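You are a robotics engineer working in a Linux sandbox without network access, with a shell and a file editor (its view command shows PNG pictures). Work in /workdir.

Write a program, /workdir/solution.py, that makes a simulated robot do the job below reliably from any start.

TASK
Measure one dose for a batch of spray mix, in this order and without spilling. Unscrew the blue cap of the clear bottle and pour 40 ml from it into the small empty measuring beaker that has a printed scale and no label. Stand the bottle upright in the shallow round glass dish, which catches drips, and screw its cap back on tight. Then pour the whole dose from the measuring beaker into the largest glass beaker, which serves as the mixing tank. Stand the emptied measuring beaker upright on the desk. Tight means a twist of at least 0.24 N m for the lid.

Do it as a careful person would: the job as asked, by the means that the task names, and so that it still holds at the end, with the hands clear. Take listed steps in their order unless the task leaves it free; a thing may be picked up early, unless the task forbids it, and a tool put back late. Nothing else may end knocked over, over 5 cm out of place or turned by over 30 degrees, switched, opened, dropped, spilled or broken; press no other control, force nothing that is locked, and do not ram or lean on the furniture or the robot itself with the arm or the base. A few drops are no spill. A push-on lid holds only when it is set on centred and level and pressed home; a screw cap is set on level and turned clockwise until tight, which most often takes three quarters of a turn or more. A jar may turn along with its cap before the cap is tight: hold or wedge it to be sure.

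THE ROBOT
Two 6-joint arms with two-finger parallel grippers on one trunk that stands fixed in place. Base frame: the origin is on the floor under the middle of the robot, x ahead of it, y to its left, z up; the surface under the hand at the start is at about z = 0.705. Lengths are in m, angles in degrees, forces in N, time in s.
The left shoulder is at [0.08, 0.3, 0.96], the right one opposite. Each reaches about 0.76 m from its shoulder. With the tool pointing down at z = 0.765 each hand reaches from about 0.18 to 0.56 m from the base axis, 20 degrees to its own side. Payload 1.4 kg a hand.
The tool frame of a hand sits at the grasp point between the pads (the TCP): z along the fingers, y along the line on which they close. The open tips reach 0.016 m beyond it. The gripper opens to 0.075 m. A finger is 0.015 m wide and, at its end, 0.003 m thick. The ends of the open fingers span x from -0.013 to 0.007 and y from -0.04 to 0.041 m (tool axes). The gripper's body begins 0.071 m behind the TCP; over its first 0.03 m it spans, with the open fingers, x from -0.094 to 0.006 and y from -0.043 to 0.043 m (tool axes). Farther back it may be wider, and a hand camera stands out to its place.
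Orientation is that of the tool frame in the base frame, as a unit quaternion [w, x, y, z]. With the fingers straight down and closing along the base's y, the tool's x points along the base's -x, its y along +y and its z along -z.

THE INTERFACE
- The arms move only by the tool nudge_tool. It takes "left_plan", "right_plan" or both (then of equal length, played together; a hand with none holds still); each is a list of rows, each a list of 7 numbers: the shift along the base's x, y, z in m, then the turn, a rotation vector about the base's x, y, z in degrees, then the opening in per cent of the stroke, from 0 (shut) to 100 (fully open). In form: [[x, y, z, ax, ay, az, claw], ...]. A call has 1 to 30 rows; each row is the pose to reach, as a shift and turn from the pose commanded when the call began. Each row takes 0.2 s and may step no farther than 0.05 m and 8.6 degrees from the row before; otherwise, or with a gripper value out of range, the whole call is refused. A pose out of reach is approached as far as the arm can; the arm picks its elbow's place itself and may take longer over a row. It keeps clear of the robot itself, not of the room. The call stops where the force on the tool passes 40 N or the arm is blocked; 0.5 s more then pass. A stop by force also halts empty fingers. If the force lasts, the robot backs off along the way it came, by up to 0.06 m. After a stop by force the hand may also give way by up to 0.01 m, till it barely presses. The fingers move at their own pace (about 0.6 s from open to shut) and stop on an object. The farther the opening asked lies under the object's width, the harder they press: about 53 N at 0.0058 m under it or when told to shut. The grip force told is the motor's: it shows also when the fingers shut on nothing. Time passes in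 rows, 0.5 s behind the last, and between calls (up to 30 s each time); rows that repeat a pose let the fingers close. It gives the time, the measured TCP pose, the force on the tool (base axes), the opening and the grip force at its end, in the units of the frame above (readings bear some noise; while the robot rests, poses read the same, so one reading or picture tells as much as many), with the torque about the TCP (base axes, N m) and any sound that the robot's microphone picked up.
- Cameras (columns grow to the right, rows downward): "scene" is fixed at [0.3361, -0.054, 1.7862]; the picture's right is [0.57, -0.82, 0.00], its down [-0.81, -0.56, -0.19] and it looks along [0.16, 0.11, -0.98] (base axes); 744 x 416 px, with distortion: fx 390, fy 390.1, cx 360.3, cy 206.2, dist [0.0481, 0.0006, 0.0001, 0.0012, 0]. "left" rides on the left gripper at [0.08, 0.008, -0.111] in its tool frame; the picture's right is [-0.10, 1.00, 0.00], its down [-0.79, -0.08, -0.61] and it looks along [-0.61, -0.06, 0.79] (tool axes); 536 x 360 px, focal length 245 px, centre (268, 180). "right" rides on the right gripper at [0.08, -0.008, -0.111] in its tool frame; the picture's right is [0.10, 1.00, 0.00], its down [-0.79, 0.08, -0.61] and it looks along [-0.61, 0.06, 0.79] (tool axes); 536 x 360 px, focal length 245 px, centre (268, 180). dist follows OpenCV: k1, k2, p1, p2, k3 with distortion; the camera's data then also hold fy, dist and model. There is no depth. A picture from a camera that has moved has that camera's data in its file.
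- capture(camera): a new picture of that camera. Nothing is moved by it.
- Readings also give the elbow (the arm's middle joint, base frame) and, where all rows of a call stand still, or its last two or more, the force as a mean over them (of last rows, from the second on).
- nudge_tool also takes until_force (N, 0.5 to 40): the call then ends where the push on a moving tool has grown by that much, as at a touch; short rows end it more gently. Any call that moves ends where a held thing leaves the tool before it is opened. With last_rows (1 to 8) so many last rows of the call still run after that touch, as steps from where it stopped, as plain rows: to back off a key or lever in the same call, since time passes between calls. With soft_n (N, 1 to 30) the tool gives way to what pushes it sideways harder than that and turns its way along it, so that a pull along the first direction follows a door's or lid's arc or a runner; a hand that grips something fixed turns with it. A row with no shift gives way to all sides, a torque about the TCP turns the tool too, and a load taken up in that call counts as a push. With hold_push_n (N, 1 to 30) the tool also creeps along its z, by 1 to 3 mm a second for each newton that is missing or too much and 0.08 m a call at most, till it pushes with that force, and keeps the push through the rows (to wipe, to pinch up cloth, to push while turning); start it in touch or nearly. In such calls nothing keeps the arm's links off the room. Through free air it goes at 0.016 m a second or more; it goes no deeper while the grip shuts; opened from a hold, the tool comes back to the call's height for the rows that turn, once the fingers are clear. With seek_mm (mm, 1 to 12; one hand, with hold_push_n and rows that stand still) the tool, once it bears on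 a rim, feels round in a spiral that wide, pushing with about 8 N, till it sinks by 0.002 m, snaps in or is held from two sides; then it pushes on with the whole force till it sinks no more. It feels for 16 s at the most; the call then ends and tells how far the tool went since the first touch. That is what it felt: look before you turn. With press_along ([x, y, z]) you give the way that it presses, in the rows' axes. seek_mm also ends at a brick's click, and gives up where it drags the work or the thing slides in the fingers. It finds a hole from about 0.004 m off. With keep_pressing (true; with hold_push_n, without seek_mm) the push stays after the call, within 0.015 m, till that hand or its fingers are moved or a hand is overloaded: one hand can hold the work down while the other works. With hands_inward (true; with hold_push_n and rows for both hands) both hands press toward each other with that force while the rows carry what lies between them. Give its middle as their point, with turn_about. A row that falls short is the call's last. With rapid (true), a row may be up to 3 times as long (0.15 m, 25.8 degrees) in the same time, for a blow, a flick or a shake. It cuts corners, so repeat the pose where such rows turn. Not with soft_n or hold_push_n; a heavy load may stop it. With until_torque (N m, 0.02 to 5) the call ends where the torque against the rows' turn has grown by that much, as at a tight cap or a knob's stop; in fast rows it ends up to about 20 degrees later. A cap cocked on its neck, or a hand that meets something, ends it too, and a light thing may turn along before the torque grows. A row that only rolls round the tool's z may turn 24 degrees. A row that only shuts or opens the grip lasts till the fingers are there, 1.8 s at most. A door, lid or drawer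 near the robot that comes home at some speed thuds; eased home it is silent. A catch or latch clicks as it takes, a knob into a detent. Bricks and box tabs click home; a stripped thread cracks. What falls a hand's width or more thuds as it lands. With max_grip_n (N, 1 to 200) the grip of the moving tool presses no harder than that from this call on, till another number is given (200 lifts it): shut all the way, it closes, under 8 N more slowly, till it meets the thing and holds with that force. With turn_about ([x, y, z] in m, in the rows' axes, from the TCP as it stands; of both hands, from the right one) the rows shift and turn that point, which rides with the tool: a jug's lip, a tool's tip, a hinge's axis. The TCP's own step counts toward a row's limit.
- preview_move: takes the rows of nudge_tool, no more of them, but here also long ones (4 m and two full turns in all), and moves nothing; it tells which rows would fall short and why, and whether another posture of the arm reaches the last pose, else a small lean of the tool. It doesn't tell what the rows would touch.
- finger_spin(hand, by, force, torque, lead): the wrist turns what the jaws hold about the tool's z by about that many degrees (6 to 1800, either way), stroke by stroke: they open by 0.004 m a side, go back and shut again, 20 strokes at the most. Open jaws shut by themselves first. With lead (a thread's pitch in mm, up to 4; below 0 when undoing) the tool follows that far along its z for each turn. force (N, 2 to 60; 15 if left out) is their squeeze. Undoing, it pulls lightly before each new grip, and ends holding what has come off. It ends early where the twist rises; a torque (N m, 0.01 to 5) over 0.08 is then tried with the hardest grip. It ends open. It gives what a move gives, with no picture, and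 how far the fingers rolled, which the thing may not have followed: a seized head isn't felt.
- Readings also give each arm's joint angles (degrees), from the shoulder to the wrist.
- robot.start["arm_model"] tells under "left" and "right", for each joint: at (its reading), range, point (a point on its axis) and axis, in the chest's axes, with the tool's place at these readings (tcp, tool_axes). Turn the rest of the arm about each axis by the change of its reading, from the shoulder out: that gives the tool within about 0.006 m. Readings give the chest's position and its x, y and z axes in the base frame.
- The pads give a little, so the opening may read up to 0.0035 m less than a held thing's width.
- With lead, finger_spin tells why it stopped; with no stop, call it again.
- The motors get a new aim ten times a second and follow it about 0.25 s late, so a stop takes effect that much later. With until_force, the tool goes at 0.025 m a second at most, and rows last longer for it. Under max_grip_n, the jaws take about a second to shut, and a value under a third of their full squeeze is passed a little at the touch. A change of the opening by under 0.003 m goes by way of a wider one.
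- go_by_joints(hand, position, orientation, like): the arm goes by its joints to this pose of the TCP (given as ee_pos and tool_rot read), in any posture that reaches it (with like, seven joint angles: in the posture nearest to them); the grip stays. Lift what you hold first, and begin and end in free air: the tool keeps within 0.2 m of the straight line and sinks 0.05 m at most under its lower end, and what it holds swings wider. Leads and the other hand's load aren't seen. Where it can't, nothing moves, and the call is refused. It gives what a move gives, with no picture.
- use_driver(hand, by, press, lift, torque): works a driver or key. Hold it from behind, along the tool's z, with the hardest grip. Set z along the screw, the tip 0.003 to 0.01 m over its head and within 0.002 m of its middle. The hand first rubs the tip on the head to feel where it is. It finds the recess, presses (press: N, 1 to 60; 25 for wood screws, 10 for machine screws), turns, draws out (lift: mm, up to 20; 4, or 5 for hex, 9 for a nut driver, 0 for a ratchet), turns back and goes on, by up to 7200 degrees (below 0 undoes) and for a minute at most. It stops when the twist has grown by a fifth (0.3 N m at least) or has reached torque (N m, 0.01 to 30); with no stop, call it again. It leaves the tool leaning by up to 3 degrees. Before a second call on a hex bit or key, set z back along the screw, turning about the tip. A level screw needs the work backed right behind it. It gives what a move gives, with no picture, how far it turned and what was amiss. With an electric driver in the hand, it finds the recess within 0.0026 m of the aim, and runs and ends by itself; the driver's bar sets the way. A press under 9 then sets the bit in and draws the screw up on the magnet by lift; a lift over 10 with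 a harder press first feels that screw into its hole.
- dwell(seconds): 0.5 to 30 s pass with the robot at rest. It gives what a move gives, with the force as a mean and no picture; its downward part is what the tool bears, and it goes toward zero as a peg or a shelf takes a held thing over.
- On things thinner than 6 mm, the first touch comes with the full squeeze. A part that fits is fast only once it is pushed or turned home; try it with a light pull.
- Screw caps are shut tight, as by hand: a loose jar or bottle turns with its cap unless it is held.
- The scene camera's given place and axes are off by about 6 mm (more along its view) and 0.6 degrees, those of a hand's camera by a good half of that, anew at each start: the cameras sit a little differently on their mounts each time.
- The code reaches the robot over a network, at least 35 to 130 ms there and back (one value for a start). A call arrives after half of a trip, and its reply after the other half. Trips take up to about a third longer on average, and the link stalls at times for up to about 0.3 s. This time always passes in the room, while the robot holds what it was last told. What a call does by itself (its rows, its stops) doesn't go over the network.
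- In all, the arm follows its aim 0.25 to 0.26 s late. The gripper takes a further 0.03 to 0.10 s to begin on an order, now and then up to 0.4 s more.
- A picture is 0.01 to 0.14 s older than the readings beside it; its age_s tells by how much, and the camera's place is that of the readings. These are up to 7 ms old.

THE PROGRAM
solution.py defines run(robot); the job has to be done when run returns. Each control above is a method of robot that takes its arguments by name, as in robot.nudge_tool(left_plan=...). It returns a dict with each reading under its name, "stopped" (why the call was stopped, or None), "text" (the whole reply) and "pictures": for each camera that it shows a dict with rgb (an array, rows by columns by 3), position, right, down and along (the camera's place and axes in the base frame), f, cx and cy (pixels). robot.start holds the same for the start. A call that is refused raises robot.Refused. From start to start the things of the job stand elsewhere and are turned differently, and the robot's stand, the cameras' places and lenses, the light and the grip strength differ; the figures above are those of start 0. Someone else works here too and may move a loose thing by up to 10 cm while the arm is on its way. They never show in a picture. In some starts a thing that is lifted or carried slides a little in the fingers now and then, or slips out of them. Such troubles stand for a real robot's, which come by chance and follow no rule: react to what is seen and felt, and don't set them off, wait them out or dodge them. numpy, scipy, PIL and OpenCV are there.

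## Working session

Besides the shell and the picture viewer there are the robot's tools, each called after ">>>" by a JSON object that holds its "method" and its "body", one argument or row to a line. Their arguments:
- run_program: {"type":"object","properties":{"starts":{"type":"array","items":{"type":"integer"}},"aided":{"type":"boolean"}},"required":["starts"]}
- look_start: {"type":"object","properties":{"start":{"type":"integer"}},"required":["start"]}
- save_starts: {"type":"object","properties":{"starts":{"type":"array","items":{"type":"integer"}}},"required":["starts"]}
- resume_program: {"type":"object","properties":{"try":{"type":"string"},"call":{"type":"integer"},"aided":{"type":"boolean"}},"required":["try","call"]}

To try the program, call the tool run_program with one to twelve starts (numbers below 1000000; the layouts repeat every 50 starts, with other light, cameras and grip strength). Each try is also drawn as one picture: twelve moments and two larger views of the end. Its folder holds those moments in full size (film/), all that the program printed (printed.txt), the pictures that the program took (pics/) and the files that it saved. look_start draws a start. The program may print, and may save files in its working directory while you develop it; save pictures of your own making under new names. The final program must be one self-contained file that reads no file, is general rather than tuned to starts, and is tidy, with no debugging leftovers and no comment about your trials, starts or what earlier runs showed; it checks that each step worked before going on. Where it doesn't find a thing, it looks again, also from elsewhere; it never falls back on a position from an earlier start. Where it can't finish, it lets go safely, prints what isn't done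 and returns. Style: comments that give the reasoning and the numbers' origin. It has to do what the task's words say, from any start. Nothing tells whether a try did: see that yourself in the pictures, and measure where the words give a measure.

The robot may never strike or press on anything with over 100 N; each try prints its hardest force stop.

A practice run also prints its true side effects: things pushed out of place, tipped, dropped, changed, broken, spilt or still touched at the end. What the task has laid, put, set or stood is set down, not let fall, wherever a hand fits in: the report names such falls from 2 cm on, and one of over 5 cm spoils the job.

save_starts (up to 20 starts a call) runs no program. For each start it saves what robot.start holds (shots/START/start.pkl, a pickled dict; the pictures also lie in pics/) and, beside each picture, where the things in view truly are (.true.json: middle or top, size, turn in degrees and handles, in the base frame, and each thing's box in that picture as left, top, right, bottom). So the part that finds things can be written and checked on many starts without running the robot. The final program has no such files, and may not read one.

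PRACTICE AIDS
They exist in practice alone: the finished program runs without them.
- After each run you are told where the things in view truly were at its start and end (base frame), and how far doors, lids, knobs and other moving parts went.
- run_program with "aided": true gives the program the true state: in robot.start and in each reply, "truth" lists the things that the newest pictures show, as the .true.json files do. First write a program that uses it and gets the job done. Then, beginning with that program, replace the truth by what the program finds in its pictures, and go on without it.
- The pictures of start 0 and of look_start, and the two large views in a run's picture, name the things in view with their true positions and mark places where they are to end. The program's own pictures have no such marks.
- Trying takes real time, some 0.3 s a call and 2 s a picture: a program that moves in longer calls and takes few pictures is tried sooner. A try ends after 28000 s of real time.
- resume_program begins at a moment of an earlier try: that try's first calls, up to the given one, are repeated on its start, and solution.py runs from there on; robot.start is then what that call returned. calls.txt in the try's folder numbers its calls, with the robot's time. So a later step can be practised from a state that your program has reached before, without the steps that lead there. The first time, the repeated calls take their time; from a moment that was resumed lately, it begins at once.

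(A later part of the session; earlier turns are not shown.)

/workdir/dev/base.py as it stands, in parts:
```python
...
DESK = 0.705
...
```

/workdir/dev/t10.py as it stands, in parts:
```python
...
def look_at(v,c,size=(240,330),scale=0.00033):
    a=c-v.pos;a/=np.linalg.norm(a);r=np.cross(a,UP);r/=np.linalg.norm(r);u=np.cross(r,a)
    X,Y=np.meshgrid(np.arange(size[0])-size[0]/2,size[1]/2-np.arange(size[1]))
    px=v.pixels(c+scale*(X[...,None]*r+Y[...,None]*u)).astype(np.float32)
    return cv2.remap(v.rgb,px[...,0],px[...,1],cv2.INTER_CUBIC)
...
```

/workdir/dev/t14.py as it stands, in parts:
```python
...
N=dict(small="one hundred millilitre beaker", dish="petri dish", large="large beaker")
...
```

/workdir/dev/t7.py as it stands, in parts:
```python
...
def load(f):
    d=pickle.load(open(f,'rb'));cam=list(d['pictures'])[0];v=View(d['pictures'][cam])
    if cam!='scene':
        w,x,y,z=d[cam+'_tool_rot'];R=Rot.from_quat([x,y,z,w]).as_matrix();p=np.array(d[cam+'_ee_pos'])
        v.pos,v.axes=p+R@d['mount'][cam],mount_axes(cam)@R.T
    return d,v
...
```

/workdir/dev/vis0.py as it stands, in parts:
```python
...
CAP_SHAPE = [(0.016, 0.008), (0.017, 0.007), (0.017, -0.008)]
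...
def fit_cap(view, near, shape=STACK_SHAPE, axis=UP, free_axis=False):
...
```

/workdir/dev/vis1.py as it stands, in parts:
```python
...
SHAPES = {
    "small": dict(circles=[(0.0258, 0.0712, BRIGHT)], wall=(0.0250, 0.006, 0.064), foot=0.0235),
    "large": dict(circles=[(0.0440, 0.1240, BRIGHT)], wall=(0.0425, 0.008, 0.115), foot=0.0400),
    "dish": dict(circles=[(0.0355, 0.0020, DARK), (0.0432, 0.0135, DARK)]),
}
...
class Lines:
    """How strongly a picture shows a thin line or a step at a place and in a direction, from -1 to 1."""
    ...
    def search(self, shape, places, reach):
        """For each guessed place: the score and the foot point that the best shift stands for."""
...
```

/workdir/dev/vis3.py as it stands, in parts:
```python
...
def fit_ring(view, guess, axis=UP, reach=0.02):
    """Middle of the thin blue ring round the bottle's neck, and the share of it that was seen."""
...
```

```bash
cd /workdir/dev; cat vis1.py vis2.py vis3.py coll.py
```

```text
from scipy.optimize import minimize

# Outlines of the glassware: circles as (radius, height, look) and the wall as (radius, from, to).
BRIGHT, DARK, STEP = 0, 1, 2
SHAPES = {
    "small": dict(circles=[(0.0258, 0.0712, BRIGHT)], wall=(0.0250, 0.006, 0.064), foot=0.0235),
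    "large": dict(circles=[(0.0440, 0.1240, BRIGHT)], wall=(0.0425, 0.008, 0.115), foot=0.0400),
    "dish": dict(circles=[(0.0355, 0.0020, DARK), (0.0432, 0.0135, DARK)]),
}


def outline(view, shape, foot, axis=UP):
    """Pixels, outward normals and looks of the lines that a round glass thing shows from this camera."""
    to_cam = view.pos - foot
    front = to_cam - (to_cam @ axis) * axis
    span = np.linalg.norm(front) + 1e-9
    front, side = front / span, np.cross(axis, front / span)
    points, tangents, outward, looks = [], [], [], []

    def add(angles, radius, heights, look, upright=False):
        out = np.cos(angles)[:, None] * front + np.sin(angles)[:, None] * side
        points.append(foot + radius * out + np.multiply.outer(heights + 0 * angles, axis))
        tangents.append(axis + 0 * out if upright else np.cross(axis, out))
        outward.append(out)
        looks.append(np.full(len(angles), look))
    for radius, height, look in shape["circles"]:
        add(np.linspace(0, 2 * np.pi, 56, endpoint=False), radius, height, look)
    if "wall" in shape and span > 1.5 * shape["wall"][0]:
        radius, low, high = shape["wall"]
        graze = np.arccos(radius / span)
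        count = int(np.clip(40 * span / np.linalg.norm(to_cam), 2, 20))
        for sign in (-1, 1):
            add(np.full(count, sign * graze), radius, np.linspace(low, high, count), STEP, True)
        add(np.linspace(-1.1, 1.1, 22), shape["foot"], 0.0008, STEP)
    points, tangents, outward = np.vstack(points), np.vstack(tangents), np.vstack(outward)
    px = view.pixels(points)
    along = view.pixels(points + 1e-4 * tangents) - px
    normal = np.c_[along[:, 1], -along[:, 0]] / (np.linalg.norm(along, axis=1, keepdims=True) + 1e-12)
    normal *= np.where(((view.pixels(points + 1e-4 * outward) - px) * normal).sum(1) < 0, -1, 1)[:, None]
    return px, normal, np.concatenate(looks)


class Lines:
    """How strongly a picture shows a thin line or a step at a place and in a direction, from -1 to 1."""

    def __init__(self, view):
        self.view = view
        red, blue = (cv2.GaussianBlur(np.log(view.rgb[..., k] + 12), (0, 0), 0.9) for k in (0, 2))
        d = lambda im, i, j: cv2.Sobel(im, cv2.CV_32F, i, j, ksize=1 if i + j == 2 and i != j else 3)
        self.field = np.stack([d(red, 1, 0) / 8, d(red, 0, 1) / 8, d(blue, 2, 0), d(blue, 1, 1) / 4, d(blue, 0, 2)], -1)
        self.maps = {}

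    @staticmethod
    def response(f, nx, ny, look):
        gx, gy, xx, xy, yy = np.moveaxis(f, -1, 0)
        across, along = xx * nx * nx + 2 * xy * nx * ny + yy * ny * ny, xx * ny * ny - 2 * xy * nx * ny + yy * nx * nx
        line = np.where(look == BRIGHT, -across / 0.03, across / 0.06)
        line = line / (1 + np.abs(line) + np.abs(along) / 0.015)
        step = (gx * nx + gy * ny) / 0.02
        step = step / (1 + np.abs(step) + np.abs(gx * ny - gy * nx) / 0.01)
        return np.where(look == STEP, step, line)

    def score(self, px, normal, looks):
        at = px.astype(np.float32)[None]
        f = np.concatenate([cv2.remap(part, at, None, cv2.INTER_CUBIC)[0].reshape(len(px), -1)
                            for part in (self.field[..., :2], self.field[..., 2:])], 1) if False else \
            np.stack([map_coordinates(self.field[..., k], [px[:, 1], px[:, 0]], order=1) for k in range(5)], -1)
        return self.response(f, normal[:, 0], normal[:, 1], looks)

    def best_shift(self, px, normal, looks, reach):
        """The shift of the whole outline, up to reach pixels, that fits best."""
        pad = 160
        h, w = self.field.shape[:2]
        total = np.zeros((2 * reach + 1,) * 2, np.float32)
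        bins = np.round(np.arctan2(normal[:, 1], normal[:, 0]) / (np.pi / 8)).astype(int) % np.where(looks == STEP, 16, 8)
        for (u, v), k, look in zip(np.round(px).astype(int), bins, looks):
            if not (-60 < u < w + 60 and -60 < v < h + 60):
                continue
            if (k, look) not in self.maps:
                m = self.response(self.field, np.cos(k * np.pi / 8), np.sin(k * np.pi / 8), look)
                self.maps[k, look] = np.pad(m.astype(np.float32), pad)
            total += self.maps[k, look][pad + v - reach:pad + v + reach + 1, pad + u - reach:pad + u + reach + 1]
        v, u = np.unravel_index(total.argmax(), total.shape)
        return total[v, u] / len(px), np.array([u - reach, v - reach])

    def search(self, shape, places, reach):
        """For each guessed place: the score and the foot point that the best shift stands for."""
        view, found = self.view, []
        for foot in places:
            score, shift = self.best_shift(*outline(view, shape, foot), reach)
            middle = foot + UP * shape["circles"][0][1]
            ray = view.rays(view.pixels(middle) + shift)[0]
            found.append((score, foot + view.pos + ray * np.linalg.norm(middle - view.pos) - middle))
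        return sorted(found, key=lambda f: -f[0])

    def refine(self, shape, foot, lean=True):
        """Foot point and axis of the best fit, with its score."""
        view = self.view
        top = UP * shape["circles"][0][1]
        sight = foot + top - view.pos
        size = np.linalg.norm(sight)
        a = np.cross(sight, [0.3, 0.2, 0.93])
        a /= np.linalg.norm(a)
        basis = np.array([a, np.cross(sight / size, a), sight / size * size / 0.05]) * size / view.f

        def pose(v):
            axis = from_rotvec([v[3], v[4], 0]) @ UP if lean else UP
            return foot + top + v[:3] @ basis - top[2] * axis, axis

        def cost(v):
            return -self.score(*outline(view, shape, *pose(v))).mean() + 0.0003 * (v[3:] ** 2).sum()
        v = np.zeros(5 if lean else 3)
        for step in (1.5, 0.6):
            simplex = np.vstack([v, v + step * np.diag([1, 1, 1, 2, 2][:len(v)])])
            v = minimize(cost, v, method="Nelder-Mead", options=dict(initial_simplex=simplex, xatol=0.03, fatol=1e-4)).x
        return (*pose(v), float(self.score(*outline(view, shape, *pose(v))).mean()))

# Outlines of the two open finger tips in the right hand's picture (pixels from the middle of each tip).
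TIP_OUTLINES = ([(-27.3, 26), (-15.7, 14), (-6.3, 3), (-3.8, 0), (-1.8, -3.3), (2.2, -3.3), (3.9, 0), (4.7, 12), (3.4, 26)],
                [(-7.7, 26), (-7.4, 14), (-4.7, 3), (-3.8, 0), (-2.0, -3.3), (1.9, -3.3), (3.9, 0), (9.6, 8), (22.8, 26)])
TIP_PIXELS = np.array([(200.0, 147.0), (334.0, 157.0)])


def camera_mount(hand, pictures):
    """Where the camera sits on the tool, from where it sees its own open finger tips."""
    slopes = []
    for rgb in pictures:
        grey = np.log(np.asarray(rgb, np.float32).max(2) + 12)
        grey = cv2.GaussianBlur(grey[:, ::-1] if hand == "left" else grey, (0, 0), 0.8)
        slopes.append(np.gradient(grey))
    tips = []
    for corners, guess in zip(TIP_OUTLINES, TIP_PIXELS):
        points, normals = [], []
        for a, b in zip(np.array(corners[:-1], float), np.array(corners[1:], float)):
            length = np.linalg.norm(b - a)
            for t in np.arange(0.5, np.ceil(length)) / np.ceil(length):
                points.append(a + t * (b - a))
                normals.append(np.array([b[1] - a[1], a[0] - b[0]]) / length)
        points, normals = np.array(points), np.array(normals)
        for reach, step in ((24, 1.0), (1, 0.1)):
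            grid = guess + np.mgrid[-reach:reach + step / 2:step, -reach:reach + step / 2:step].reshape(2, -1).T
            at = (grid[:, None] + points).transpose(2, 0, 1)[::-1]
            rise = [map_coordinates(gx, at, order=1) * normals[:, 0] + map_coordinates(gy, at, order=1) * normals[:, 1]
                    for gy, gx in slopes]
            guess = grid[np.tanh(np.array(rise) / 0.25).sum((0, 2)).argmax()]
        tips.append(guess)
    tips = np.array(tips)
    if hand == "left":
        tips = np.c_[535 - tips[::-1, 0], tips[::-1, 1]]
    rays = np.c_[(tips + 0.5 - [268, 180]) / 244.7, [1, 1]] @ mount_axes(hand)
    rays /= np.hypot(rays[:, 0], rays[:, 2])[:, None]
    seen = rays * 0.078 / (rays[1, 1] - rays[0, 1])
    return np.array([0.0052, 0, 0.0118]) - seen.mean(0), np.linalg.norm((seen[1] - seen[0])[[0, 2]])


SHAPES["large"] = dict(circles=[(0.0465, 0.1240, BRIGHT)], wall=(0.0450, 0.008, 0.115), foot=0.0442)
SHAPES["small"] = dict(circles=[(0.0265, 0.0712, BRIGHT)], wall=(0.0254, 0.006, 0.064), foot=0.0235)
SHAPES["bottle"] = dict(circles=[(0.0330, 0.072, STEP), (0.0312, 0.039, STEP)])


def bottle_axis(lines, top, height, shape):
    def score(v):
        axis = from_rotvec([v[0], v[1], 0]) @ UP
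        return lines.score(*outline(lines.view, shape, top - height * axis, axis)).mean() - 0.0003 * (v[0] ** 2 + v[1] ** 2)
    v = np.zeros(2)
    for reach, step in ((8, 0.8), (0.6, 0.2)):
        v = max(v + np.mgrid[-reach:reach + step / 2:step, -reach:reach + step / 2:step].reshape(2, -1).T, key=score)
    return from_rotvec([v[0], v[1], 0]) @ UP, score(v)

RING_R = 0.0152


def fit_ring(view, guess, axis=UP, reach=0.02):
    """Middle of the thin blue ring round the bottle's neck, and the share of it that was seen."""
    blue = np.clip(view.rgb[..., 2] - 0.5 * (view.rgb[..., 0] + view.rgb[..., 1]), 0, None) * (blueness(view.rgb) > 0.08)
    sample = lambda im, px: map_coordinates(im, [px[..., 1], px[..., 0]], order=1)
    scale = view.f / np.linalg.norm(guess - view.pos)
    width = max(3.5, 0.0032 * scale)
    px = view.pixels(ring(guess, axis, RING_R))
    # A thin line, unlike the cap, is bluer than its surroundings.
    line = np.tanh((cv2.GaussianBlur(blue, (0, 0), 0.3 * width) - cv2.GaussianBlur(blue, (0, 0), width)) / 8)
    n = int(reach * scale)
    shifts = np.mgrid[-n:n + 1, -n:n + 1].reshape(2, -1).T
    shift = shifts[sample(line, shifts[:, None] + px).sum(1).argmax()]
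    centre = view.pos + view.rays(view.pixels(guess) + shift)[0] * view.f / scale
    steps = np.linspace(-width, width, 21)
    for _ in range(5):
        px = view.pixels(ring(centre, axis, RING_R))
        along = np.roll(px, -1, 0) - np.roll(px, 1, 0)
        normal = np.c_[along[:, 1], -along[:, 0]] / np.linalg.norm(along, axis=1, keepdims=True)
        profile = sample(blue, px[:, None] + steps[:, None] * normal[:, None])
        peak = profile.max(1)
        seen = (peak > 14) & (np.maximum(profile[:, 0], profile[:, -1]) < 0.7 * peak)
        if seen.sum() < 12:
            return None
        weight = np.clip(profile - 0.2 * peak[:, None], 0, None)[seen]
        target = px[seen] + normal[seen] * (weight @ steps / weight.sum(1))[:, None]
        miss = lambda c: np.r_[((view.pixels(ring(c, axis, RING_R))[seen] - target) * normal[seen]).sum(1), (c - centre) / 0.01]
        fit = least_squares(miss, centre, loss="cauchy", f_scale=0.4 * width / 3.5, x_scale=0.001)
        centre = fit.x
    return centre, float(np.mean(np.abs(fit.fun[:-3]) < 0.25 * width) * seen.mean())


def hand_balls(hand, opening):
    o = opening / 2
    b = []
    for s in (-1, 1):
        b += [(-0.003, s * (o + 0.002), 0.010, 0.007), (-0.008, s * (o + 0.004), -0.010, 0.010),
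              (-0.005, s * (o + 0.009), -0.030, 0.011), (-0.025, s * (o + 0.007), -0.030, 0.010),
              (-0.008, s * (o + 0.016), -0.055, 0.014), (-0.040, s * (o + 0.014), -0.055, 0.014)]
    b += [(x, y, -0.083, 0.012) for x in (-0.006, -0.03, -0.058, -0.082) for y in (-0.031, -0.01, 0.01, 0.031)]
    b += [(-0.044, 0, z, 0.034) for z in (-0.11, -0.138, -0.166)]
    y = -0.008 * SIDE[hand]
    b += [(0.086, y, -0.119, 0.021), (0.055, y, -0.125, 0.01), (0.03, y, -0.13, 0.01), (0.005, y, -0.135, 0.01)]
    return np.array(b)


def balls(hand, q, opening=0.075):
    p, R, (sh, el, w5, w6) = fk(hand, q)
    b = hand_balls(hand, opening)
    b[:, :3] = p + b[:, :3] @ R.T
    arm = [np.r_[(w5 + w6) / 2, 0.042], np.r_[w5, 0.04]]
    arm += [np.r_[w5 + (el - w5) * k / 6, 0.04] for k in range(1, 7)]
    return np.vstack([b, arm])


def gap_balls(a, b):
    return float((np.linalg.norm(a[:, None, :3] - b[None, :, :3], axis=2) - a[:, None, 3] - b[None, :, 3]).min())


def gap_posts(b, posts):
    """posts: rows of x, y, radius, top."""
    if not len(posts):
        return 1.0
    posts = np.asarray(posts)
    side = np.linalg.norm(b[:, None, :2] - posts[None, :, :2], axis=2) - posts[:, 2]
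    over = b[:, None, 2] - posts[:, 3]
    d = np.where((side > 0) & (over > 0), np.hypot(side, over), np.maximum(side, over))
    return float((d - b[:, None, 3]).min())
```

```bash
cd /workdir/dev; cat xlib.py rec.py; cat e6.py
```

```text
import pickle, time
np.set_printoptions(precision=4, suppress=True, linewidth=200)
TIP_GUESS = {'right': np.array([[202, 147], [334, 157]]), 'left': np.array([[202, 157], [334, 147]])}


def mm(v):
    return "(" + " ".join("%.1f" % (1000 * a) for a in v) + ")"


def dg(v):
    return "(" + " ".join("%.1f" % a for a in v) + ")"


class X:
    def __init__(s, robot):
        s.robot = robot
        s.r = robot.start
        s.n = 0
        s.claw = {h: 100.0 for h in SIDE}
        s.aim = {h: s.pose(h) for h in SIDE}
        s.mount = dict(MOUNT)
        s.T = {}
        s.note_truth(s.r)

    def note_truth(s, r):
        for t in r.get("truth", []):
            s.T[t["name"]] = t

    def pose(s, h):
        w, x, y, z = s.r[h + "_tool_rot"]
        return np.array(s.r[h + "_ee_pos"]), Rot.from_quat([x, y, z, w]).as_matrix()

    def q(s, h):
        return np.delete(np.array(s.r[h + "_joint angles"]), 2)

    def call(s, name, **kw):
        t = time.time()
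        r = getattr(s.robot, name)(**kw)
        s.r = {**s.r, **r}
        s.note_truth(r)
        s.last = r
        s.n += 1
        s.dt = time.time() - t
        extra = [l for l in r["text"].split("\n") if not l.startswith(("left_", "right_", "chest", "time", "taken", "left joints allow", "right joints allow"))]
        if extra:
            print("    TEXT", extra)
        return r

    def show(s, h, tag=""):
        r = s.r
        p, R = s.pose(h)
        print(s.n, h[0], tag, "t", r["time"], mm(p), "lag", mm(p - s.aim[h][0]), dg(rotvec(R @ s.aim[h][1].T)), "q", dg(s.q(h)), "F", dg(r[h + "_ft_force"]), "T", r[h + "_torque"], "o", r[h + "_opening"], r[h + "_gripper_force"], r["stopped"] or "", "%.1fs" % s.dt)

    def play(s, h, poses, tag="", **kw):
        for i in range(0, len(poses), 30):
            p0, R0_ = s.aim[h]
            part = poses[i:i + 30]
            rows = [[*map(float, p - p0), *map(float, rotvec(R @ R0_.T)), float(s.claw[h])] for p, R in part]
            r = s.call("nudge_tool", **{h + "_plan": rows}, **kw)
            s.aim[h] = s.pose(h) if r["stopped"] else part[-1]
            s.show(h, tag)
        return r

    def go(s, h, p, R=None, claw=None, step=0.035, deg=8.0, **kw):
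        p0, Ra = s.aim[h]
        d = np.asarray(p) - p0
        v = np.zeros(3) if R is None else rotvec(R @ Ra.T)
        if claw is not None:
            s.claw[h] = claw
        n = int(max(1, np.ceil(np.linalg.norm(d) / step), np.ceil(np.linalg.norm(v) / deg)))
        return s.play(h, [(p0 + d * k / n, from_rotvec(v * k / n) @ Ra) for k in range(1, n + 1)], "go", **kw)

    def settle(s, h, p, R, tol=0.0012, tries=4, **kw):
        for k in range(tries):
            p1, R1 = s.pose(h)
            if k and np.linalg.norm(p - p1) < tol:
                break
            pa, Ra = s.aim[h]
            s.go(h, pa + p - p1, R @ R1.T @ Ra, **kw)
        print("    settled", mm(s.pose(h)[0] - p))

    def grip(s, h, claw, n=1, **kw):
        s.claw[h] = claw
        return s.play(h, [s.aim[h]] * n, "grip", **kw)

    def pic(s, cam, tag=""):
        r = s.call("capture", camera=cam)
        c = r["pictures"][cam]
        v = View(c)
        if cam != "scene":
            p, R = s.pose(cam)
            v.pos, v.axes = p + R @ s.mount[cam], mount_axes(cam) @ R.T
        pickle.dump({**s.r, "pictures": {cam: c}, "mount": s.mount, "T": s.T}, open("p%03d_%s_%s.pkl" % (s.n, cam, tag), "wb"))
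        cv2.imwrite("p%03d_%s_%s.png" % (s.n, cam, tag), np.asarray(c["rgb"])[..., ::-1])
        print(s.n, "pic", cam, tag, "%.1fs" % s.dt)
        return v

    def calib(s, h, rgb):
        t = finger_tips(np.asarray(rgb).astype(np.float32).max(2), TIP_GUESS[h])
        r = np.c_[(t + 0.5 - [268, 180]) / 244.7, [1, 1]] @ mount_axes(h)
        r = r / np.hypot(r[:, 0], r[:, 2])[:, None]
        P = r * 0.078 / (r[1, 1] - r[0, 1])
        bad = np.linalg.norm((P[1] - P[0])[[0, 2]])
        m = np.array([0.0052, 0, 0.0118]) - P.mean(0)
        print("calib", h, mm(m - MOUNT[h]), "bad %.1f" % (bad * 1000))
        if bad < 0.0009:
            s.mount[h] = m

    def true(s, name):
        return s.T[name]

    def tt(s, *names):
        for n in names:
            t = s.T[NAMES[n]]
            print("    TRUE", n, {k: v for k, v in t.items() if k not in ("name", "size")})


NAMES = dict(bottle="working methanol bottle", lid="lid", small="one hundred millilitre beaker", dish="petri dish", large="large beaker")


class Rec:
    """Records replies; with REPLAY=(folder, n) the first n come from an earlier try."""
    def __init__(s, robot, replay=None):
        import pickle
        s.robot, s.k, s.old = robot, 0, []
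        s.Refused = getattr(robot, "Refused", RuntimeError)
        s.start = getattr(robot, "start", None)
        if replay:
            with open("/workdir/runs/%s/rec.pkl" % replay[0], "rb") as f:
                s.start = pickle.load(f)
                while len(s.old) < replay[1]:
                    try:
                        s.old.append(pickle.load(f))
                    except EOFError:
                        break
        s.f = open("rec.pkl" if robot is not None else "/dev/null", "wb")
        pickle.dump(s.start, s.f)

    def __getattr__(s, name):
        import pickle

        def call(**kw):
            if s.k < len(s.old):
                n, _, r = s.old[s.k]
                assert n == name, ("replay differs", s.k, n, name)
            elif s.robot is None:
                raise SystemExit("end of replay")
            else:
                r = getattr(s.robot, name)(**kw)
            s.k += 1
            pickle.dump((name, kw, r), s.f)
            s.f.flush()
            return r
        return call

REPLAY = ("005_start7", 64)


def run(robot):
    x = X(Rec(robot, REPLAY))
    for h in SIDE:
        x.calib(h, x.robot.start["pictures"][h]["rgb"])
    cap = np.array(x.true("lid")["centre"])
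    x.go("right", x.aim["right"][0] + [0, 0, 0.05])
    x.go("left", x.aim["left"][0] + [0, 0, 0.08])
    R = tool_frame(100, 58, True)
    fwd = turn(UP, 100) @ [1, 0, 0]
    top = cap - 0.01 * fwd + [0, 0, 0.05]
    q0, q1 = ik("right", *x.aim["right"]), ik("right", top + [0, 0, 0.05], R)
    print(q0, q1)
    x.play("right", [fk("right", q0 + (q1 - q0) * k / 25)[:2] for k in range(1, 26)])
    x.settle("right", top, R, tries=1)
    c = fit_cap(x.pic("right", "pre"), cap)
    print("cap", mm(c[0] - cap), c[1:])
    x.settle("right", c[0] + [0, 0, -0.005], R, tries=3)
    c = fit_cap(x.pic("right", "pre"), cap)
    print("cap", mm(c[0] - cap), c[1:])
    x.settle("right", c[0] + [0, 0, -0.03] + 0.003 * fwd, R, tries=2, step=0.01)
    c2 = fit_cap(x.pic("right", "mid"), cap)
    print("cap", mm(c2[0] - cap), c2[1:])
    x.settle("right", c[0] + [0, 0, -0.062] + 0.003 * fwd, R, tries=2, step=0.01)
    x.pic("right", "in")
    x.tt("bottle")
    x.grip("right", 0)
    x.pic("right", "shut")
    x.tt("bottle")
    RL = tool_frame(-110, 45)
    fl = turn(UP, -110) @ [1, 0, 0]
    x.go("left", cap - 0.05 * fl + [0, 0, 0.12], RL)
    x.settle("left", cap - 0.03 * fl + [0, 0, 0.03], RL, tries=2)
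    c = fit_cap(x.pic("left", "pre"), cap)
    x.pic("scene")
    print("cap", mm(c[0] - cap), c[1:])
    x.claw["left"] = 70
    g = c[0] + [0, 0, 0.004]
    x.settle("left", g, RL, tries=3)
    c = fit_cap(x.pic("left", "at"), cap)
    print("cap", mm(c[0] - cap), c[1:])
    for k in range(12):
        x.grip("left", 0)
        p, Ra = x.aim["left"]
        x.play("left", [(p, turn(UP, 7.5 * j) @ Ra) for j in range(1, 9)], "twist")
        if k == 4:
            break
        x.pic("left", "tw")
        x.show("right")
        x.tt("bottle", "lid")
        p, Ra = x.aim["left"]
        z0 = x.pose("left")[0][2]
        x.go("left", p + [0, 0, 0.010])
        x.pic("right", "pull")
        x.tt("bottle", "lid")
        if x.true("lid")["centre"][2] - x.true(NAMES["bottle"])["centre"][2] > 0.072:
            break
        x.go("left", p)
        x.grip("left", 65)
        g = np.r_[g[:2], g[2] + 0.0005]
        x.go("left", g, RL)
        x.settle("left", g, RL, tries=1)

    p, Ra = x.aim["left"]
    x.go("left", p + [0, 0, 0.035], step=0.007)
    B = np.array([0.45, -0.02, 0.727])

    def view(az, el, dh, lean, dist=0.22):
        cam = B + dist * (turn(UP, az) @ np.array([np.cos(np.radians(el)), 0, np.sin(np.radians(el))]))
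        R = tool_frame(az + 180 + dh, lean)
        return cam - R @ MOUNT["left"], R
    p, R = view(90, 15, 30, 55)
    x.go("left", [0.45, 0.08, 0.89], R)
    x.go("left", p, R)
    x.pic("left", "empty")
    b = np.array([0.381, -0.156])
    p0, Rr = x.pose("right")
    d = turn(UP, 135) @ [1, 0, 0]
    ax = np.cross(UP, d)
    lip = np.r_[b[:2], 0.838] + 0.013 * d - p0

    def pose(t):
        Q = turn(ax, t)
        zl = max(0.795, 0.745 + 0.133 * np.cos(np.radians(t)) + 0.02 * np.sin(np.radians(t)))
        back = 0.006 + 0.06 * max(0, 1 - t / 60)
        return np.r_[B[:2], zl] - back * d - Q @ lip, Q @ Rr
    x.go("right", x.aim["right"][0] + [0, 0, 0.045])
    x.go("right", *pose(0))
    x.play("right", [(pose(t)[0] + np.array([0.01, 0.005, 0.02]) * t / 80, pose(t)[1]) for t in range(5, 81, 5)], "tilt")
    x.settle("right", *pose(82), tries=2)

    def to(t, wait):
        pa, Ra = x.aim["right"]
        p1, R1 = x.pose("right")
        p, R = pose(t)
        x.play("right", [(pa + p - p1, R @ R1.T @ Ra)] * wait, "t%d" % t)
    for t in (85, 87, 88, 89, 90, 91, 92):
        to(t, 6 if t > 86 else 1)
        x.pic("left", "t%d" % t)
        x.pic("right", "t%d" % t)
        x.tt("bottle")
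    for k in range(3):
        x.call("dwell", seconds=1.5)
        x.pic("left", "dw")
        x.pic("right", "dw")
    for t in (85, 78):
        to(t, 1)
        x.pic("left", "back")
    pa, Ra = x.aim["right"]
    p1, R1 = pose(78)
    x.play("right", [(pose(t)[0] + pa - p1, pose(t)[1] @ R1.T @ Ra) for t in range(72, -1, -6)], "tilt")
    x.pic("left", "calm15")
    x.go("right", x.aim["right"][0] + [0, -0.08, 0])
    x.pic("left", "calm15")
    x.pic("right", "calm")
    for az, el, dh, lean in ((90, 5, 30, 62), (90, 30, 30, 40), (90, 45, 15, 28), (135, 30, 0, 42), (135, 15, 0, 58), (135, 5, 0, 68), (170, 5, 0, 68), (170, 20, 0, 55)):
        x.go("left", *view(az, el, dh, lean))
        x.pic("left", "v%d_%d" % (az, el))
    x.pic("scene", "end")
```

```bash
cd /workdir/dev; cat e7.py; cat t14.py t10.py t18.py mont.py; ls ../runs/007_start7 | head -80; ls ../runs/008_start7
```

```text
REPLAY = ("005_start7", 64)


def run(robot):
    x = X(Rec(robot, REPLAY))
    for h in SIDE:
        x.calib(h, x.robot.start["pictures"][h]["rgb"])
    cap = np.array(x.true("lid")["centre"])
    x.go("right", x.aim["right"][0] + [0, 0, 0.05])
    x.go("left", x.aim["left"][0] + [0, 0, 0.08])
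    R = tool_frame(100, 58, True)
    fwd = turn(UP, 100) @ [1, 0, 0]
    top = cap - 0.01 * fwd + [0, 0, 0.05]
    q0, q1 = ik("right", *x.aim["right"]), ik("right", top + [0, 0, 0.05], R)
    print(q0, q1)
    x.play("right", [fk("right", q0 + (q1 - q0) * k / 25)[:2] for k in range(1, 26)])
    x.settle("right", top, R, tries=1)
    c = fit_cap(x.pic("right", "pre"), cap)
    print("cap", mm(c[0] - cap), c[1:])
    x.settle("right", c[0] + [0, 0, -0.005], R, tries=3)
    c = fit_cap(x.pic("right", "pre"), cap)
    print("cap", mm(c[0] - cap), c[1:])
    x.settle("right", c[0] + [0, 0, -0.03] + 0.003 * fwd, R, tries=2, step=0.01)
    c2 = fit_cap(x.pic("right", "mid"), cap)
    print("cap", mm(c2[0] - cap), c2[1:])
    x.settle("right", c[0] + [0, 0, -0.062] + 0.003 * fwd, R, tries=2, step=0.01)
    x.pic("right", "in")
    x.tt("bottle")
    x.grip("right", 0)
    x.pic("right", "shut")
    x.tt("bottle")
    RL = tool_frame(-110, 45)
    fl = turn(UP, -110) @ [1, 0, 0]
    x.go("left", cap - 0.05 * fl + [0, 0, 0.12], RL)
    x.settle("left", cap - 0.03 * fl + [0, 0, 0.03], RL, tries=2)
    c = fit_cap(x.pic("left", "pre"), cap)
    x.pic("scene")
    print("cap", mm(c[0] - cap), c[1:])
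    x.claw["left"] = 70
    g = c[0] + [0, 0, 0.004]
    x.settle("left", g, RL, tries=3)
    c = fit_cap(x.pic("left", "at"), cap)
    print("cap", mm(c[0] - cap), c[1:])
    for k in range(12):
        x.grip("left", 0)
        p, Ra = x.aim["left"]
        x.play("left", [(p, turn(UP, 7.5 * j) @ Ra) for j in range(1, 9)], "twist")
        if k == 4:
            break
        x.pic("left", "tw")
        x.show("right")
        x.tt("bottle", "lid")
        p, Ra = x.aim["left"]
        z0 = x.pose("left")[0][2]
        x.go("left", p + [0, 0, 0.010])
        x.pic("right", "pull")
        x.tt("bottle", "lid")
        if x.true("lid")["centre"][2] - x.true(NAMES["bottle"])["centre"][2] > 0.072:
            break
        x.go("left", p)
        x.grip("left", 65)
        g = np.r_[g[:2], g[2] + 0.0005]
        x.go("left", g, RL)
        x.settle("left", g, RL, tries=1)

    pL, RLend = x.pose("left")
    pR, RR = x.pose("right")
    p, Ra = x.aim["left"]
    x.go("left", p + [0, 0, 0.04], step=0.008)
    x.pic("left", "lifted")
    x.go("left", p + [0.0, 0.06, 0.07], RL)
    x.pic("right", "open")
    b = np.array([0.381, -0.156])
    off = pR[:2] - b
    D = np.array([0.423, -0.32])
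    RD = turn(UP, -25) @ RR
    f = turn(UP, 75) @ [1, 0, 0]
    x.go("right", x.aim["right"][0] + [0, 0, 0.06])
    x.go("right", np.r_[D - 0.11 * f[:2], pR[2] + 0.06], RD)
    x.pic("right", "dish")
    x.settle("right", np.r_[D + off, pR[2] + 0.03], RD, tries=3)
    x.pic("right", "over")
    x.tt("bottle", "dish")
    x.go("right", x.aim["right"][0] + [0, 0, -0.025], step=0.005)
    x.go("right", x.aim["right"][0] + [0, 0, -0.01], step=0.005)
    x.go("right", x.aim["right"][0] + [0, 0, -0.01], step=0.005)
    x.pic("right", "down")
    x.tt("bottle", "dish")
    x.grip("right", 100)
    x.pic("right", "free")
    x.tt("bottle", "dish")
    x.grip("right", 0)
    x.pic("right", "regrip")
    x.tt("bottle", "dish")
    z = x.pose("right")[0][2]
    pa, Ra = x.aim["right"]
    goal = np.r_[pR[:2], min(pa[2], z - 0.006)]
    for k in (1, 2, 3):
        x.go("right", pa + (goal - pa) * k / 3, from_rotvec(rotvec(RR @ Ra.T) * k / 3) @ Ra, step=0.008)
        x.pic("right", "drag")
        x.tt("bottle", "dish")
    for k in range(2):
        p1, R1 = x.pose("right")
        x.go("right", x.aim["right"][0] + np.r_[(pR - p1)[:2], 0], RR @ R1.T @ x.aim["right"][1])
    x.pic("right", "atW")
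    x.tt("bottle", "dish")
    b2 = np.array(x.true(NAMES["bottle"])["centre"])
    g = pL + np.r_[b2[:2] - b, b2[2] - 0.772]
    x.settle("left", g + [0, 0, 0.022], RLend, tries=3)
    x.pic("left", "above")
    x.pic("right", "above")
    x.tt("bottle", "lid")
    for k in range(4):
        x.go("left", x.aim["left"][0] + [0, 0, -0.012], step=0.004)
        x.pic("left", "lower")
        x.tt("bottle", "lid")
    g = x.pose("left")[0]
    for k in range(8):
        p, Ra = x.aim["left"]
        r = x.play("left", [(p, turn(UP, -7.5 * j) @ Ra) for j in range(1, 9)], "twist", until_torque=0.45)
        x.show("right")
        x.pic("left", "tw")
        x.tt("bottle", "lid")
        if r["stopped"]:
            break
        p1 = x.pose("left")[0]
        x.go("left", np.r_[g[:2], p1[2] - 0.004], claw=65)
        x.go("left", np.r_[g[:2], p1[2] - 0.004], RLend)
        x.settle("left", np.r_[g[:2], p1[2]], RLend, tries=1)
        x.grip("left", 0)
from t10 import *
import time
exec(open('/workdir/dev/vis1.py').read()+open('/workdir/dev/vis2.py').read()+open('/workdir/dev/vis3.py').read())
np.set_printoptions(precision=1,suppress=True,linewidth=200)
N=dict(small="one hundred millilitre beaker", dish="petri dish", large="large beaker")
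TG={'right': np.array([[202, 147], [334, 157]]), 'left': np.array([[202, 157], [334, 147]])}
def calib(h,rgb):
    t=finger_tips(np.asarray(rgb).astype(np.float32).max(2),TG[h])
    if t is None: return None,9
    r=np.c_[(t+0.5-[268,180])/244.7,[1,1]]@mount_axes(h);r=r/np.hypot(r[:,0],r[:,2])[:,None]
    P=r*0.078/(r[1,1]-r[0,1]);return np.array([0.0052,0,0.0118])-P.mean(0),np.linalg.norm((P[1]-P[0])[[0,2]])
def draw(v,shape,foot,axis,size=200):
    px,n,l=outline(v,shape,foot,axis);c=px.mean(0);k=size/(np.ptp(px,axis=0).max()*1.3)
    M=np.array([[k,0,size/2-k*c[0]],[0,k,size/2-k*c[1]]])
    im=cv2.warpAffine(v.rgb,M,(size,size),flags=cv2.INTER_CUBIC).clip(0,255).astype(np.uint8)[...,::-1].copy()
    for p in px[::2]: cv2.circle(im,tuple(np.round((p*k+M[:,2])*16).astype(int)),8,(0,0,255),-1,cv2.LINE_AA,4)
    return im
if __name__=='__main__':
  ims={k:[] for k in N}
  for dd in sorted(glob.glob('../runs/009_start*')):
    st=pickle.load(open(dd+'/start.pkl','rb'));mount={}
    for h in SIDE:
        c=[calib(h,st['pictures'][h]['rgb'])]+[calib(h,pickle.load(open(f,'rb'))['pictures'][h]['rgb']) for f in sorted(glob.glob(dd+f'/p*_{h}_*.pkl'))]
        good=[m for m,b in c if b<0.0009];mount[h]=np.median(good,0) if good else MOUNT[h]
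        print(dd[-2:],h[0],'mount',(mount[h]-MOUNT[h])*1000,'n',len(good),'/',len(c),'spread',np.ptp(good,axis=0)*1000 if good else 0)
    pickle.dump(mount,open(dd+'/mount.pk','wb'))
    for k in N:
        f=glob.glob(dd+f'/p*_{k}.pkl')[0];v,d=load(f);h=list(d['pictures'])[0]
        v.pos=v.pos+(mount[h]-MOUNT[h])@(mount_axes(h).T@v.axes)
        T=np.r_[d['T'][N[k]]['centre'][:2],DESK];t0=time.time();L=Lines(v)
        pl=[T+[a,b,0] for a in np.arange(-.04,.041,.02) for b in np.arange(-.04,.041,.02)]
        r=L.search(SHAPES[k],pl,22);foot,ax,sc=L.refine(SHAPES[k],r[0][1])
        other=[s for s,p in r if np.linalg.norm(v.pixels(p)-v.pixels(r[0][1]))>12]
        print('   ',k,'%.2f %.2f other %.2f'%(r[0][0],sc,other[0] if other else 0),'err',(foot-T)*1000,'range err %.1f'%(1000*(np.linalg.norm(foot-v.pos)-np.linalg.norm(T-v.pos))),'ax',np.degrees(ax[:2]),'%.1fs'%(time.time()-t0))
        ims[k].append(draw(v,SHAPES[k],foot,ax,150))
  cv2.imwrite('../pics/z.png',np.vstack([np.hstack(i) for i in ims.values()]))
import sys,pickle,glob
exec(open('/workdir/dev/base.py').read()+open('/workdir/dev/vis0.py').read())
def load(f):
    d=pickle.load(open(f,'rb'));cam=list(d['pictures'])[0];v=View(d['pictures'][cam])
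    if cam!='scene':
        w,x,y,z=d[cam+'_tool_rot'];R=Rot.from_quat([x,y,z,w]).as_matrix()
        v.pos,v.axes=np.array(d[cam+'_ee_pos'])+R@d['mount'][cam],mount_axes(cam)@R.T
    return v,d
def look_at(v,c,size=(240,330),scale=0.00033):
    a=c-v.pos;a/=np.linalg.norm(a);r=np.cross(a,UP);r/=np.linalg.norm(r);u=np.cross(r,a)
    X,Y=np.meshgrid(np.arange(size[0])-size[0]/2,size[1]/2-np.arange(size[1]))
    px=v.pixels(c+scale*(X[...,None]*r+Y[...,None]*u)).astype(np.float32)
    return cv2.remap(v.rgb,px[...,0],px[...,1],cv2.INTER_CUBIC)
if __name__=='__main__':
    cols=int(sys.argv[1]);ims=[]
    for f in sys.argv[2:]:
        v,d=load(f);c=np.array(d['T']['one hundred millilitre beaker']['centre'])
        im=np.clip(look_at(v,c),0,255).astype(np.uint8)[...,::-1].copy()
        cv2.putText(im,f.split('/')[-1][:-4],(3,12),0,0.45,(0,0,255),1);ims.append(im)
    while len(ims)%cols: ims.append(ims[0]*0)
    cv2.imwrite('/workdir/pics/z.png',np.vstack([np.hstack(ims[i:i+cols]) for i in range(0,len(ims),cols)]))
from t14 import *
np.set_printoptions(precision=1,suppress=True,linewidth=200)
def tp(d,h):
    w,x,y,z=d[h+'_tool_rot'];return np.array(d[h+'_ee_pos']),Rot.from_quat([x,y,z,w]).as_matrix()
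R8='../runs/008_start7/'
for f in sorted(glob.glob(R8+'p0[6-9]*right*.pkl'))[:11]:
    v,d=load(f);b=np.array(d['T']['working methanol bottle']['centre']);g=b+[0,0,0.05];p,R=tp(d,'right')
    r=fit_ring(v,g);D=np.r_[d['T']['petri dish']['centre'][:2],DESK];L=Lines(v)
    s=L.search(SHAPES['dish'],[D],25)[0];ft,_,sc=L.refine(SHAPES['dish'],s[1],False)
    print(f[-22:],'ring err',(r[0]-g)*1000,'%.2f'%r[1],'in tool',(r[0]-p)@R*1000,'| dish %.2f %.2f'%(s[0],sc),(ft-D)*1000)
for f in [R8+'p056_left_tw.pkl',R8+'p066_left_lifted.pkl']+sorted(glob.glob(R8+'p09*left*.pkl')+glob.glob(R8+'p10[0-5]*left*.pkl')):
    v,d=load(f);b=np.array(d['T']['working methanol bottle']['centre']);g=b+[0,0,0.05];c=np.array(d['T']['lid']['centre']);p,R=tp(d,'left')
    r=fit_ring(v,g);cf=fit_cap(v,c,CAP_SHAPE)
    print(f[-22:],'ring err',(r[0]-g)*1000,'%.2f'%r[1],'cap err',(cf[0]-c)*1000,cf[1:],'in tool',(cf[0]-p)@R*1000,'cap-ring',(cf[0]-r[0])*1000,'true',(c-g)*1000)
v,d=load(R8+'p068_right_open.pkl');p,R=tp(d,'right');rt=(fit_ring(v,np.array([.381,-.156,.822]))[0]-p)@R;at=UP@R
for f in sorted(glob.glob('../runs/007_start7/p0[789]*left*.pkl'))[:7]:
    v,d=load(f);p,R=tp(d,'right');g=p+R@rt;r=fit_ring(v,g,R@at)
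    L=Lines(v);T=np.array([.45,-.02,DESK]);ft,ax,sc=L.refine(SHAPES['small'],L.search(SHAPES['small'],[T],25)[0][1])
    print(f[-22:],None if r is None else ((r[0]-g)*1000,round(r[1],2)),'beaker',(ft-T)*1000,np.degrees(ax[:2]),'%.2f'%sc)
import sys,cv2,glob,numpy as np
# usage: mont.py cols scale crop(x0,y0,x1,y1 or -) flip files...
cols=int(sys.argv[1]);sc=float(sys.argv[2]);crop=sys.argv[3];flip=sys.argv[4]=='1'
ims=[]
for f in sys.argv[5:]:
    im=cv2.imread(f)
    if flip and im.shape[1]==536: im=im[::-1,::-1]
    if crop!='-':
        x0,y0,x1,y1=map(int,crop.split(','));im=im[y0:y1,x0:x1]
    im=cv2.resize(im,None,fx=sc,fy=sc,interpolation=cv2.INTER_CUBIC if sc>=1 else cv2.INTER_AREA)
    cv2.putText(im,f.split('/')[-1][:-4],(3,12),0,0.45,(0,255,255),1);ims.append(im)
h=max(i.shape[0] for i in ims);w=max(i.shape[1] for i in ims)
ims=[cv2.copyMakeBorder(i,0,h-i.shape[0],0,w-i.shape[1],cv2.BORDER_CONSTANT) for i in ims]
while len(ims)%cols: ims.append(ims[0]*0)
cv2.imwrite('/workdir/pics/z.png',np.vstack([np.hstack(ims[i:i+cols]) for i in range(0,len(ims),cols)]))
calls.txt
film.png
p005_right_pre.pkl
p005_right_pre.png
p009_right_pre.pkl
p009_right_pre.png
p012_right_mid.pkl
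p012_right_mid.png
p015_right_in.pkl
p015_right_in.png
p017_right_shut.pkl
p017_right_shut.png
p021_left_pre.pkl
p021_left_pre.png
p022_scene_.pkl
p022_scene_.png
p026_left_at.pkl
p026_left_at.png
p029_left_tw.pkl
p029_left_tw.png
p031_right_pull.pkl
p031_right_pull.png
p038_left_tw.pkl
p038_left_tw.png
p040_right_pull.pkl
p040_right_pull.png
p047_left_tw.pkl
p047_left_tw.png
p049_right_pull.pkl
p049_right_pull.png
p056_left_tw.pkl
p056_left_tw.png
p058_right_pull.pkl
p058_right_pull.png
p068_left_empty.pkl
p068_left_empty.png
p075_left_t85.pkl
p075_left_t85.png
p076_right_t85.pkl
p076_right_t85.png
p078_left_t87.pkl
p078_left_t87.png
p079_right_t87.pkl
p079_right_t87.png
p081_left_t88.pkl
p081_left_t88.png
p082_right_t88.pkl
p082_right_t88.png
p084_left_t89.pkl
p084_left_t89.png
p085_right_t89.pkl
p085_right_t89.png
p087_left_t90.pkl
p087_left_t90.png
p088_right_t90.pkl
p088_right_t90.png
p090_left_t91.pkl
p090_left_t91.png
p091_right_t91.pkl
p091_right_t91.png
p093_left_t92.pkl
p093_left_t92.png
p094_right_t92.pkl
p094_right_t92.png
p096_left_dw.pkl
p096_left_dw.png
p097_right_dw.pkl
p097_right_dw.png
p099_left_dw.pkl
p099_left_dw.png
p100_right_dw.pkl
p100_right_dw.png
p102_left_dw.pkl
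p102_left_dw.png
p103_right_dw.pkl
p103_right_dw.png
p105_left_back.pkl
p105_left_back.png
p107_left_back.pkl
p107_left_back.png
calls.txt
film.png
p005_right_pre.pkl
p005_right_pre.png
p009_right_pre.pkl
p009_right_pre.png
p012_right_mid.pkl
p012_right_mid.png
p015_right_in.pkl
p015_right_in.png
p017_right_shut.pkl
p017_right_shut.png
p021_left_pre.pkl
p021_left_pre.png
p022_scene_.pkl
p022_scene_.png
p026_left_at.pkl
p026_left_at.png
p029_left_tw.pkl
p029_left_tw.png
p031_right_pull.pkl
p031_right_pull.png
p038_left_tw.pkl
p038_left_tw.png
p040_right_pull.pkl
p040_right_pull.png
p047_left_tw.pkl
p047_left_tw.png
p049_right_pull.pkl
p049_right_pull.png
p056_left_tw.pkl
p056_left_tw.png
p058_right_pull.pkl
p058_right_pull.png
p066_left_lifted.pkl
p066_left_lifted.png
p068_right_open.pkl
p068_right_open.png
p071_right_dish.pkl
p071_right_dish.png
p075_right_over.pkl
p075_right_over.png
p079_right_down.pkl
p079_right_down.png
p081_right_free.pkl
p081_right_free.png
p083_right_regrip.pkl
p083_right_regrip.png
p085_right_drag.pkl
p085_right_drag.png
p087_right_drag.pkl
p087_right_drag.png
p089_right_drag.pkl
p089_right_drag.png
p092_right_atW.pkl
p092_right_atW.png
p096_left_above.pkl
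p096_left_above.png
p097_right_above.pkl
p097_right_above.png
p099_left_lower.pkl
p099_left_lower.png
p101_left_lower.pkl
p101_left_lower.png
p103_left_lower.pkl
p103_left_lower.png
p105_left_lower.pkl
p105_left_lower.png
p107_left_tw.pkl
p107_left_tw.png
p113_left_tw.pkl
p113_left_tw.png
p119_left_tw.pkl
p119_left_tw.png
p125_left_tw.pkl
p125_left_tw.png
p131_left_tw.pkl
p131_left_tw.png
p137_left_tw.pkl
p137_left_tw.png
p143_left_tw.pkl
p143_left_tw.png
p149_left_tw.pkl
p149_left_tw.png
printed.txt
rec.pkl
solution.py
```

View /workdir/start0/pics/000_scene.png

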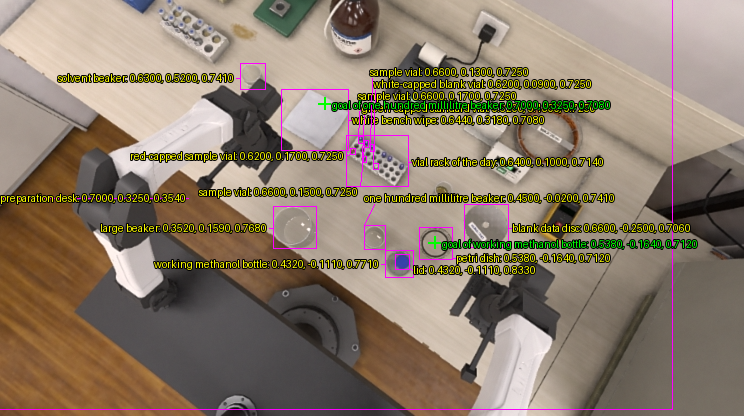

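```bash
cd /workdir/dev; cat > t19.py <<'EOF'
from t14 import *
np.set_printoptions(precision=1,suppress=True,linewidth=200)
def tp(d,h):
    w,x,y,z=d[h+'_tool_rot'];return np.array(d[h+'_ee_pos']),Rot.from_quat([x,y,z,w]).as_matrix()
R8='../runs/008_start7/'
fs=[R8+'p026_left_at.pkl',R8+'p056_left_tw.pkl',R8+'p066_left_lifted.pkl']+sorted(glob.glob(R8+'p09*left*.pkl')+glob.glob(R8+'p10[0-5]*left*.pkl'))
ims=[]
for f in fs+[R8+'p058_right_pull.pkl',R8+'p097_right_above.pkl']:
    v,d=load(f);b=np.array(d['T']['working methanol bottle']['centre']);g=b+[0,0,0.05];c=np.array(d['T']['lid']['centre']);p,R=tp(d,'left')
    r=fit_ring(v,g);cf=fit_cap(v,c,CAP_SHAPE)
    print(f[-22:],'ring',None if r is None else ((r[0]-g)*1000,round(r[1],2)),'cap err',(cf[0]-c)*1000,cf[1:],'in tool',(cf[0]-p)@R*1000,'true c-g',(c-g)*1000)
    ims.append(np.clip(look_at(v,g+[0,0,0.015],(230,260),0.0003),0,255).astype(np.uint8)[...,::-1])
cv2.imwrite('../pics/z.png',np.vstack([np.hstack(ims[:5]),np.hstack(ims[5:10])]))
EOF
python t19.py
cat > t20.py <<'EOF'
from t14 import *
np.set_printoptions(precision=1,suppress=True,linewidth=200)
for dd in sorted(glob.glob('../runs/009_start*')):
    v,d=load(dd+'/p002_scene_aside.pkl');L=Lines(v);t0=time.time();out=[]
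    for k in N:
        T=np.r_[d['T'][N[k]]['centre'][:2],DESK]
        pl=[np.array([a,b,DESK]) for a in np.arange(.26,.72,.04) for b in np.arange(-.52,.45,.04)]
        r=L.search(SHAPES[k],pl,8)
        good=[(s,p) for s,p in r if np.linalg.norm((p-T)[:2])<.03];bad=[(s,p) for s,p in r if np.linalg.norm((p-T)[:2])>=.04]
        out.append('%s %.2f %s bad %.2f %s'%(k[0],good[0][0],(good[0][1]-T)[:2]*1000,bad[0][0],np.round(bad[0][1][:2]*100)))
    print(dd[-2:],' | '.join(out),'%.1fs'%(time.time()-t0))
EOF
python t20.py
```

```text
tart7/p026_left_at.pkl ring (array([ -2.3, -12.2,  -0.5]), 0.46) cap err [ 1.7 -2.8 -1.9] (0.51, 155) in tool [ 6.2 -0.2  5.1] true c-g [ 0.  0. 12.]
tart7/p056_left_tw.pkl ring None cap err [-0.6 -1.4 -2.2] (0.53, 129) in tool [ 8.8 -0.1  3.9] true c-g [ 1.  0. 14.]
7/p066_left_lifted.pkl ring (array([ 2.4, -1.9,  5. ]), 0.98) cap err [ 0.5 -2.6  5.8] (0.54, 133) in tool [ 2.1 -0.2 -0.2] true c-g [ 0.  3. 37.]
t7/p096_left_above.pkl ring (array([0.9, 2.9, 6.2]), 1.0) cap err [  6.9 -15.2   0.4] (0.49, 148) in tool [-4.9 -2.6 12.6] true c-g [ 3. -1. 37.]
t7/p099_left_lower.pkl ring (array([1.1, 2. , 5.5]), 1.0) cap err [ 1.3 -2.9  3.8] (0.44, 131) in tool [ 2.1 -0.2  0.6] true c-g [ 3. -3. 30.]
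t7/p101_left_lower.pkl ring (array([1.6, 1.9, 4.9]), 1.0) cap err [  7.7 -14.7   0.2] (0.45, 142) in tool [-4.8 -2.7 12.8] true c-g [ 4. -5. 25.]
t7/p103_left_lower.pkl ring (array([2.3, 0.7, 3.5]), 1.0) cap err [ 3.7 -9.1  1.5] (0.41, 129) in tool [-1.1 -1.5  7.2] true c-g [  9. -11.  25.]
t7/p105_left_lower.pkl ring (array([ 5.5, -3.6,  1.5]), 0.92) cap err [ 4.9 -9.7  0.3] (0.37, 147) in tool [-1.5 -1.7  8.7] true c-g [ 10. -14.  25.]
t7/p058_right_pull.pkl ring None cap err [-3.3 -4.3  3.8] (1.39, 244) in tool [ 4.7 -4.1  0.7] true c-g [ 1.  0. 14.]
7/p097_right_above.pkl ring (array([-1.6,  1.5,  3.2]), 0.5) cap err [  7.7   3.2 -11.5] (5.28, 95) in tool [13.2  9.6 11.2] true c-g [ 3. -1. 37.]
52 s 0.44 [12.5 -1.9] bad 0.32 [ 51. -17.] | d 0.47 [15.  -0.4] bad 0.18 [38.  8.] | l 0.51 [10.6 -2.1] bad 0.27 [ 27. -40.] 0.9s
55 s 0.25 [-4.8 -1.7] bad 0.37 [ 71. -10.] | d 0.40 [-4.  -0.3] bad 0.16 [ 71. -23.] | l 0.29 [-2.3  3.3] bad 0.28 [ 58. -24.] 0.7s
58 s 0.21 [-7.4 -5. ] bad 0.44 [ 43. -31.] | d 0.32 [-5.6 -6.6] bad 0.13 [ 72. -36.] | l 0.55 [-4.4 -6.4] bad 0.27 [ 45. -33.] 0.7s
59 s 0.28 [-0.1 19.4] bad 0.40 [ 70. -15.] | d 0.35 [-12.2  -1.8] bad 0.17 [40.  5.] | l 0.48 [-11.1   2.4] bad 0.32 [24.  8.] 0.7s
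62 s 0.40 [12.9 -3.5] bad 0.29 [72. -9.] | d 0.42 [10.5  3.8] bad 0.18 [53. 27.] | l 0.42 [11.2 13.1] bad 0.31 [52. 30.] 0.7s
64 s 0.51 [-10.6   2.3] bad 0.31 [ 60. -15.] | d 0.45 [-11.6   3.7] bad 0.14 [31. 17.] | l 0.39 [-10.6   0.4] bad 0.25 [ 37. -19.] 0.7s
65 s 0.44 [-5.9  3.1] bad 0.43 [62. 46.] | d 0.30 [-11.4   5.3] bad 0.17 [43. 23.] | l 0.52 [-6.2  2.1] bad 0.25 [ 51. -22.] 0.7s
67 s 0.32 [-12.7  -5.5] bad 0.38 [65. -6.] | d 0.38 [-14.4 -10.8] bad 0.17 [ 65. -19.] | l 0.40 [-8.2 -8.8] bad 0.25 [25. 15.] 0.7s
68 s 0.33 [11.9  1. ] bad 0.38 [ 67. -15.] | d 0.32 [17.1 10.3] bad 0.16 [ 28. -13.] | l 0.53 [12.2  0.1] bad 0.34 [27.  5.] 0.7s
69 s 0.31 [-8.3  6.4] bad 0.41 [ 55. -34.] | d 0.36 [-6.   4.2] bad 0.16 [25.  1.] | l 0.42 [-10.5  10.3] bad 0.32 [25.  3.] 0.7s
```

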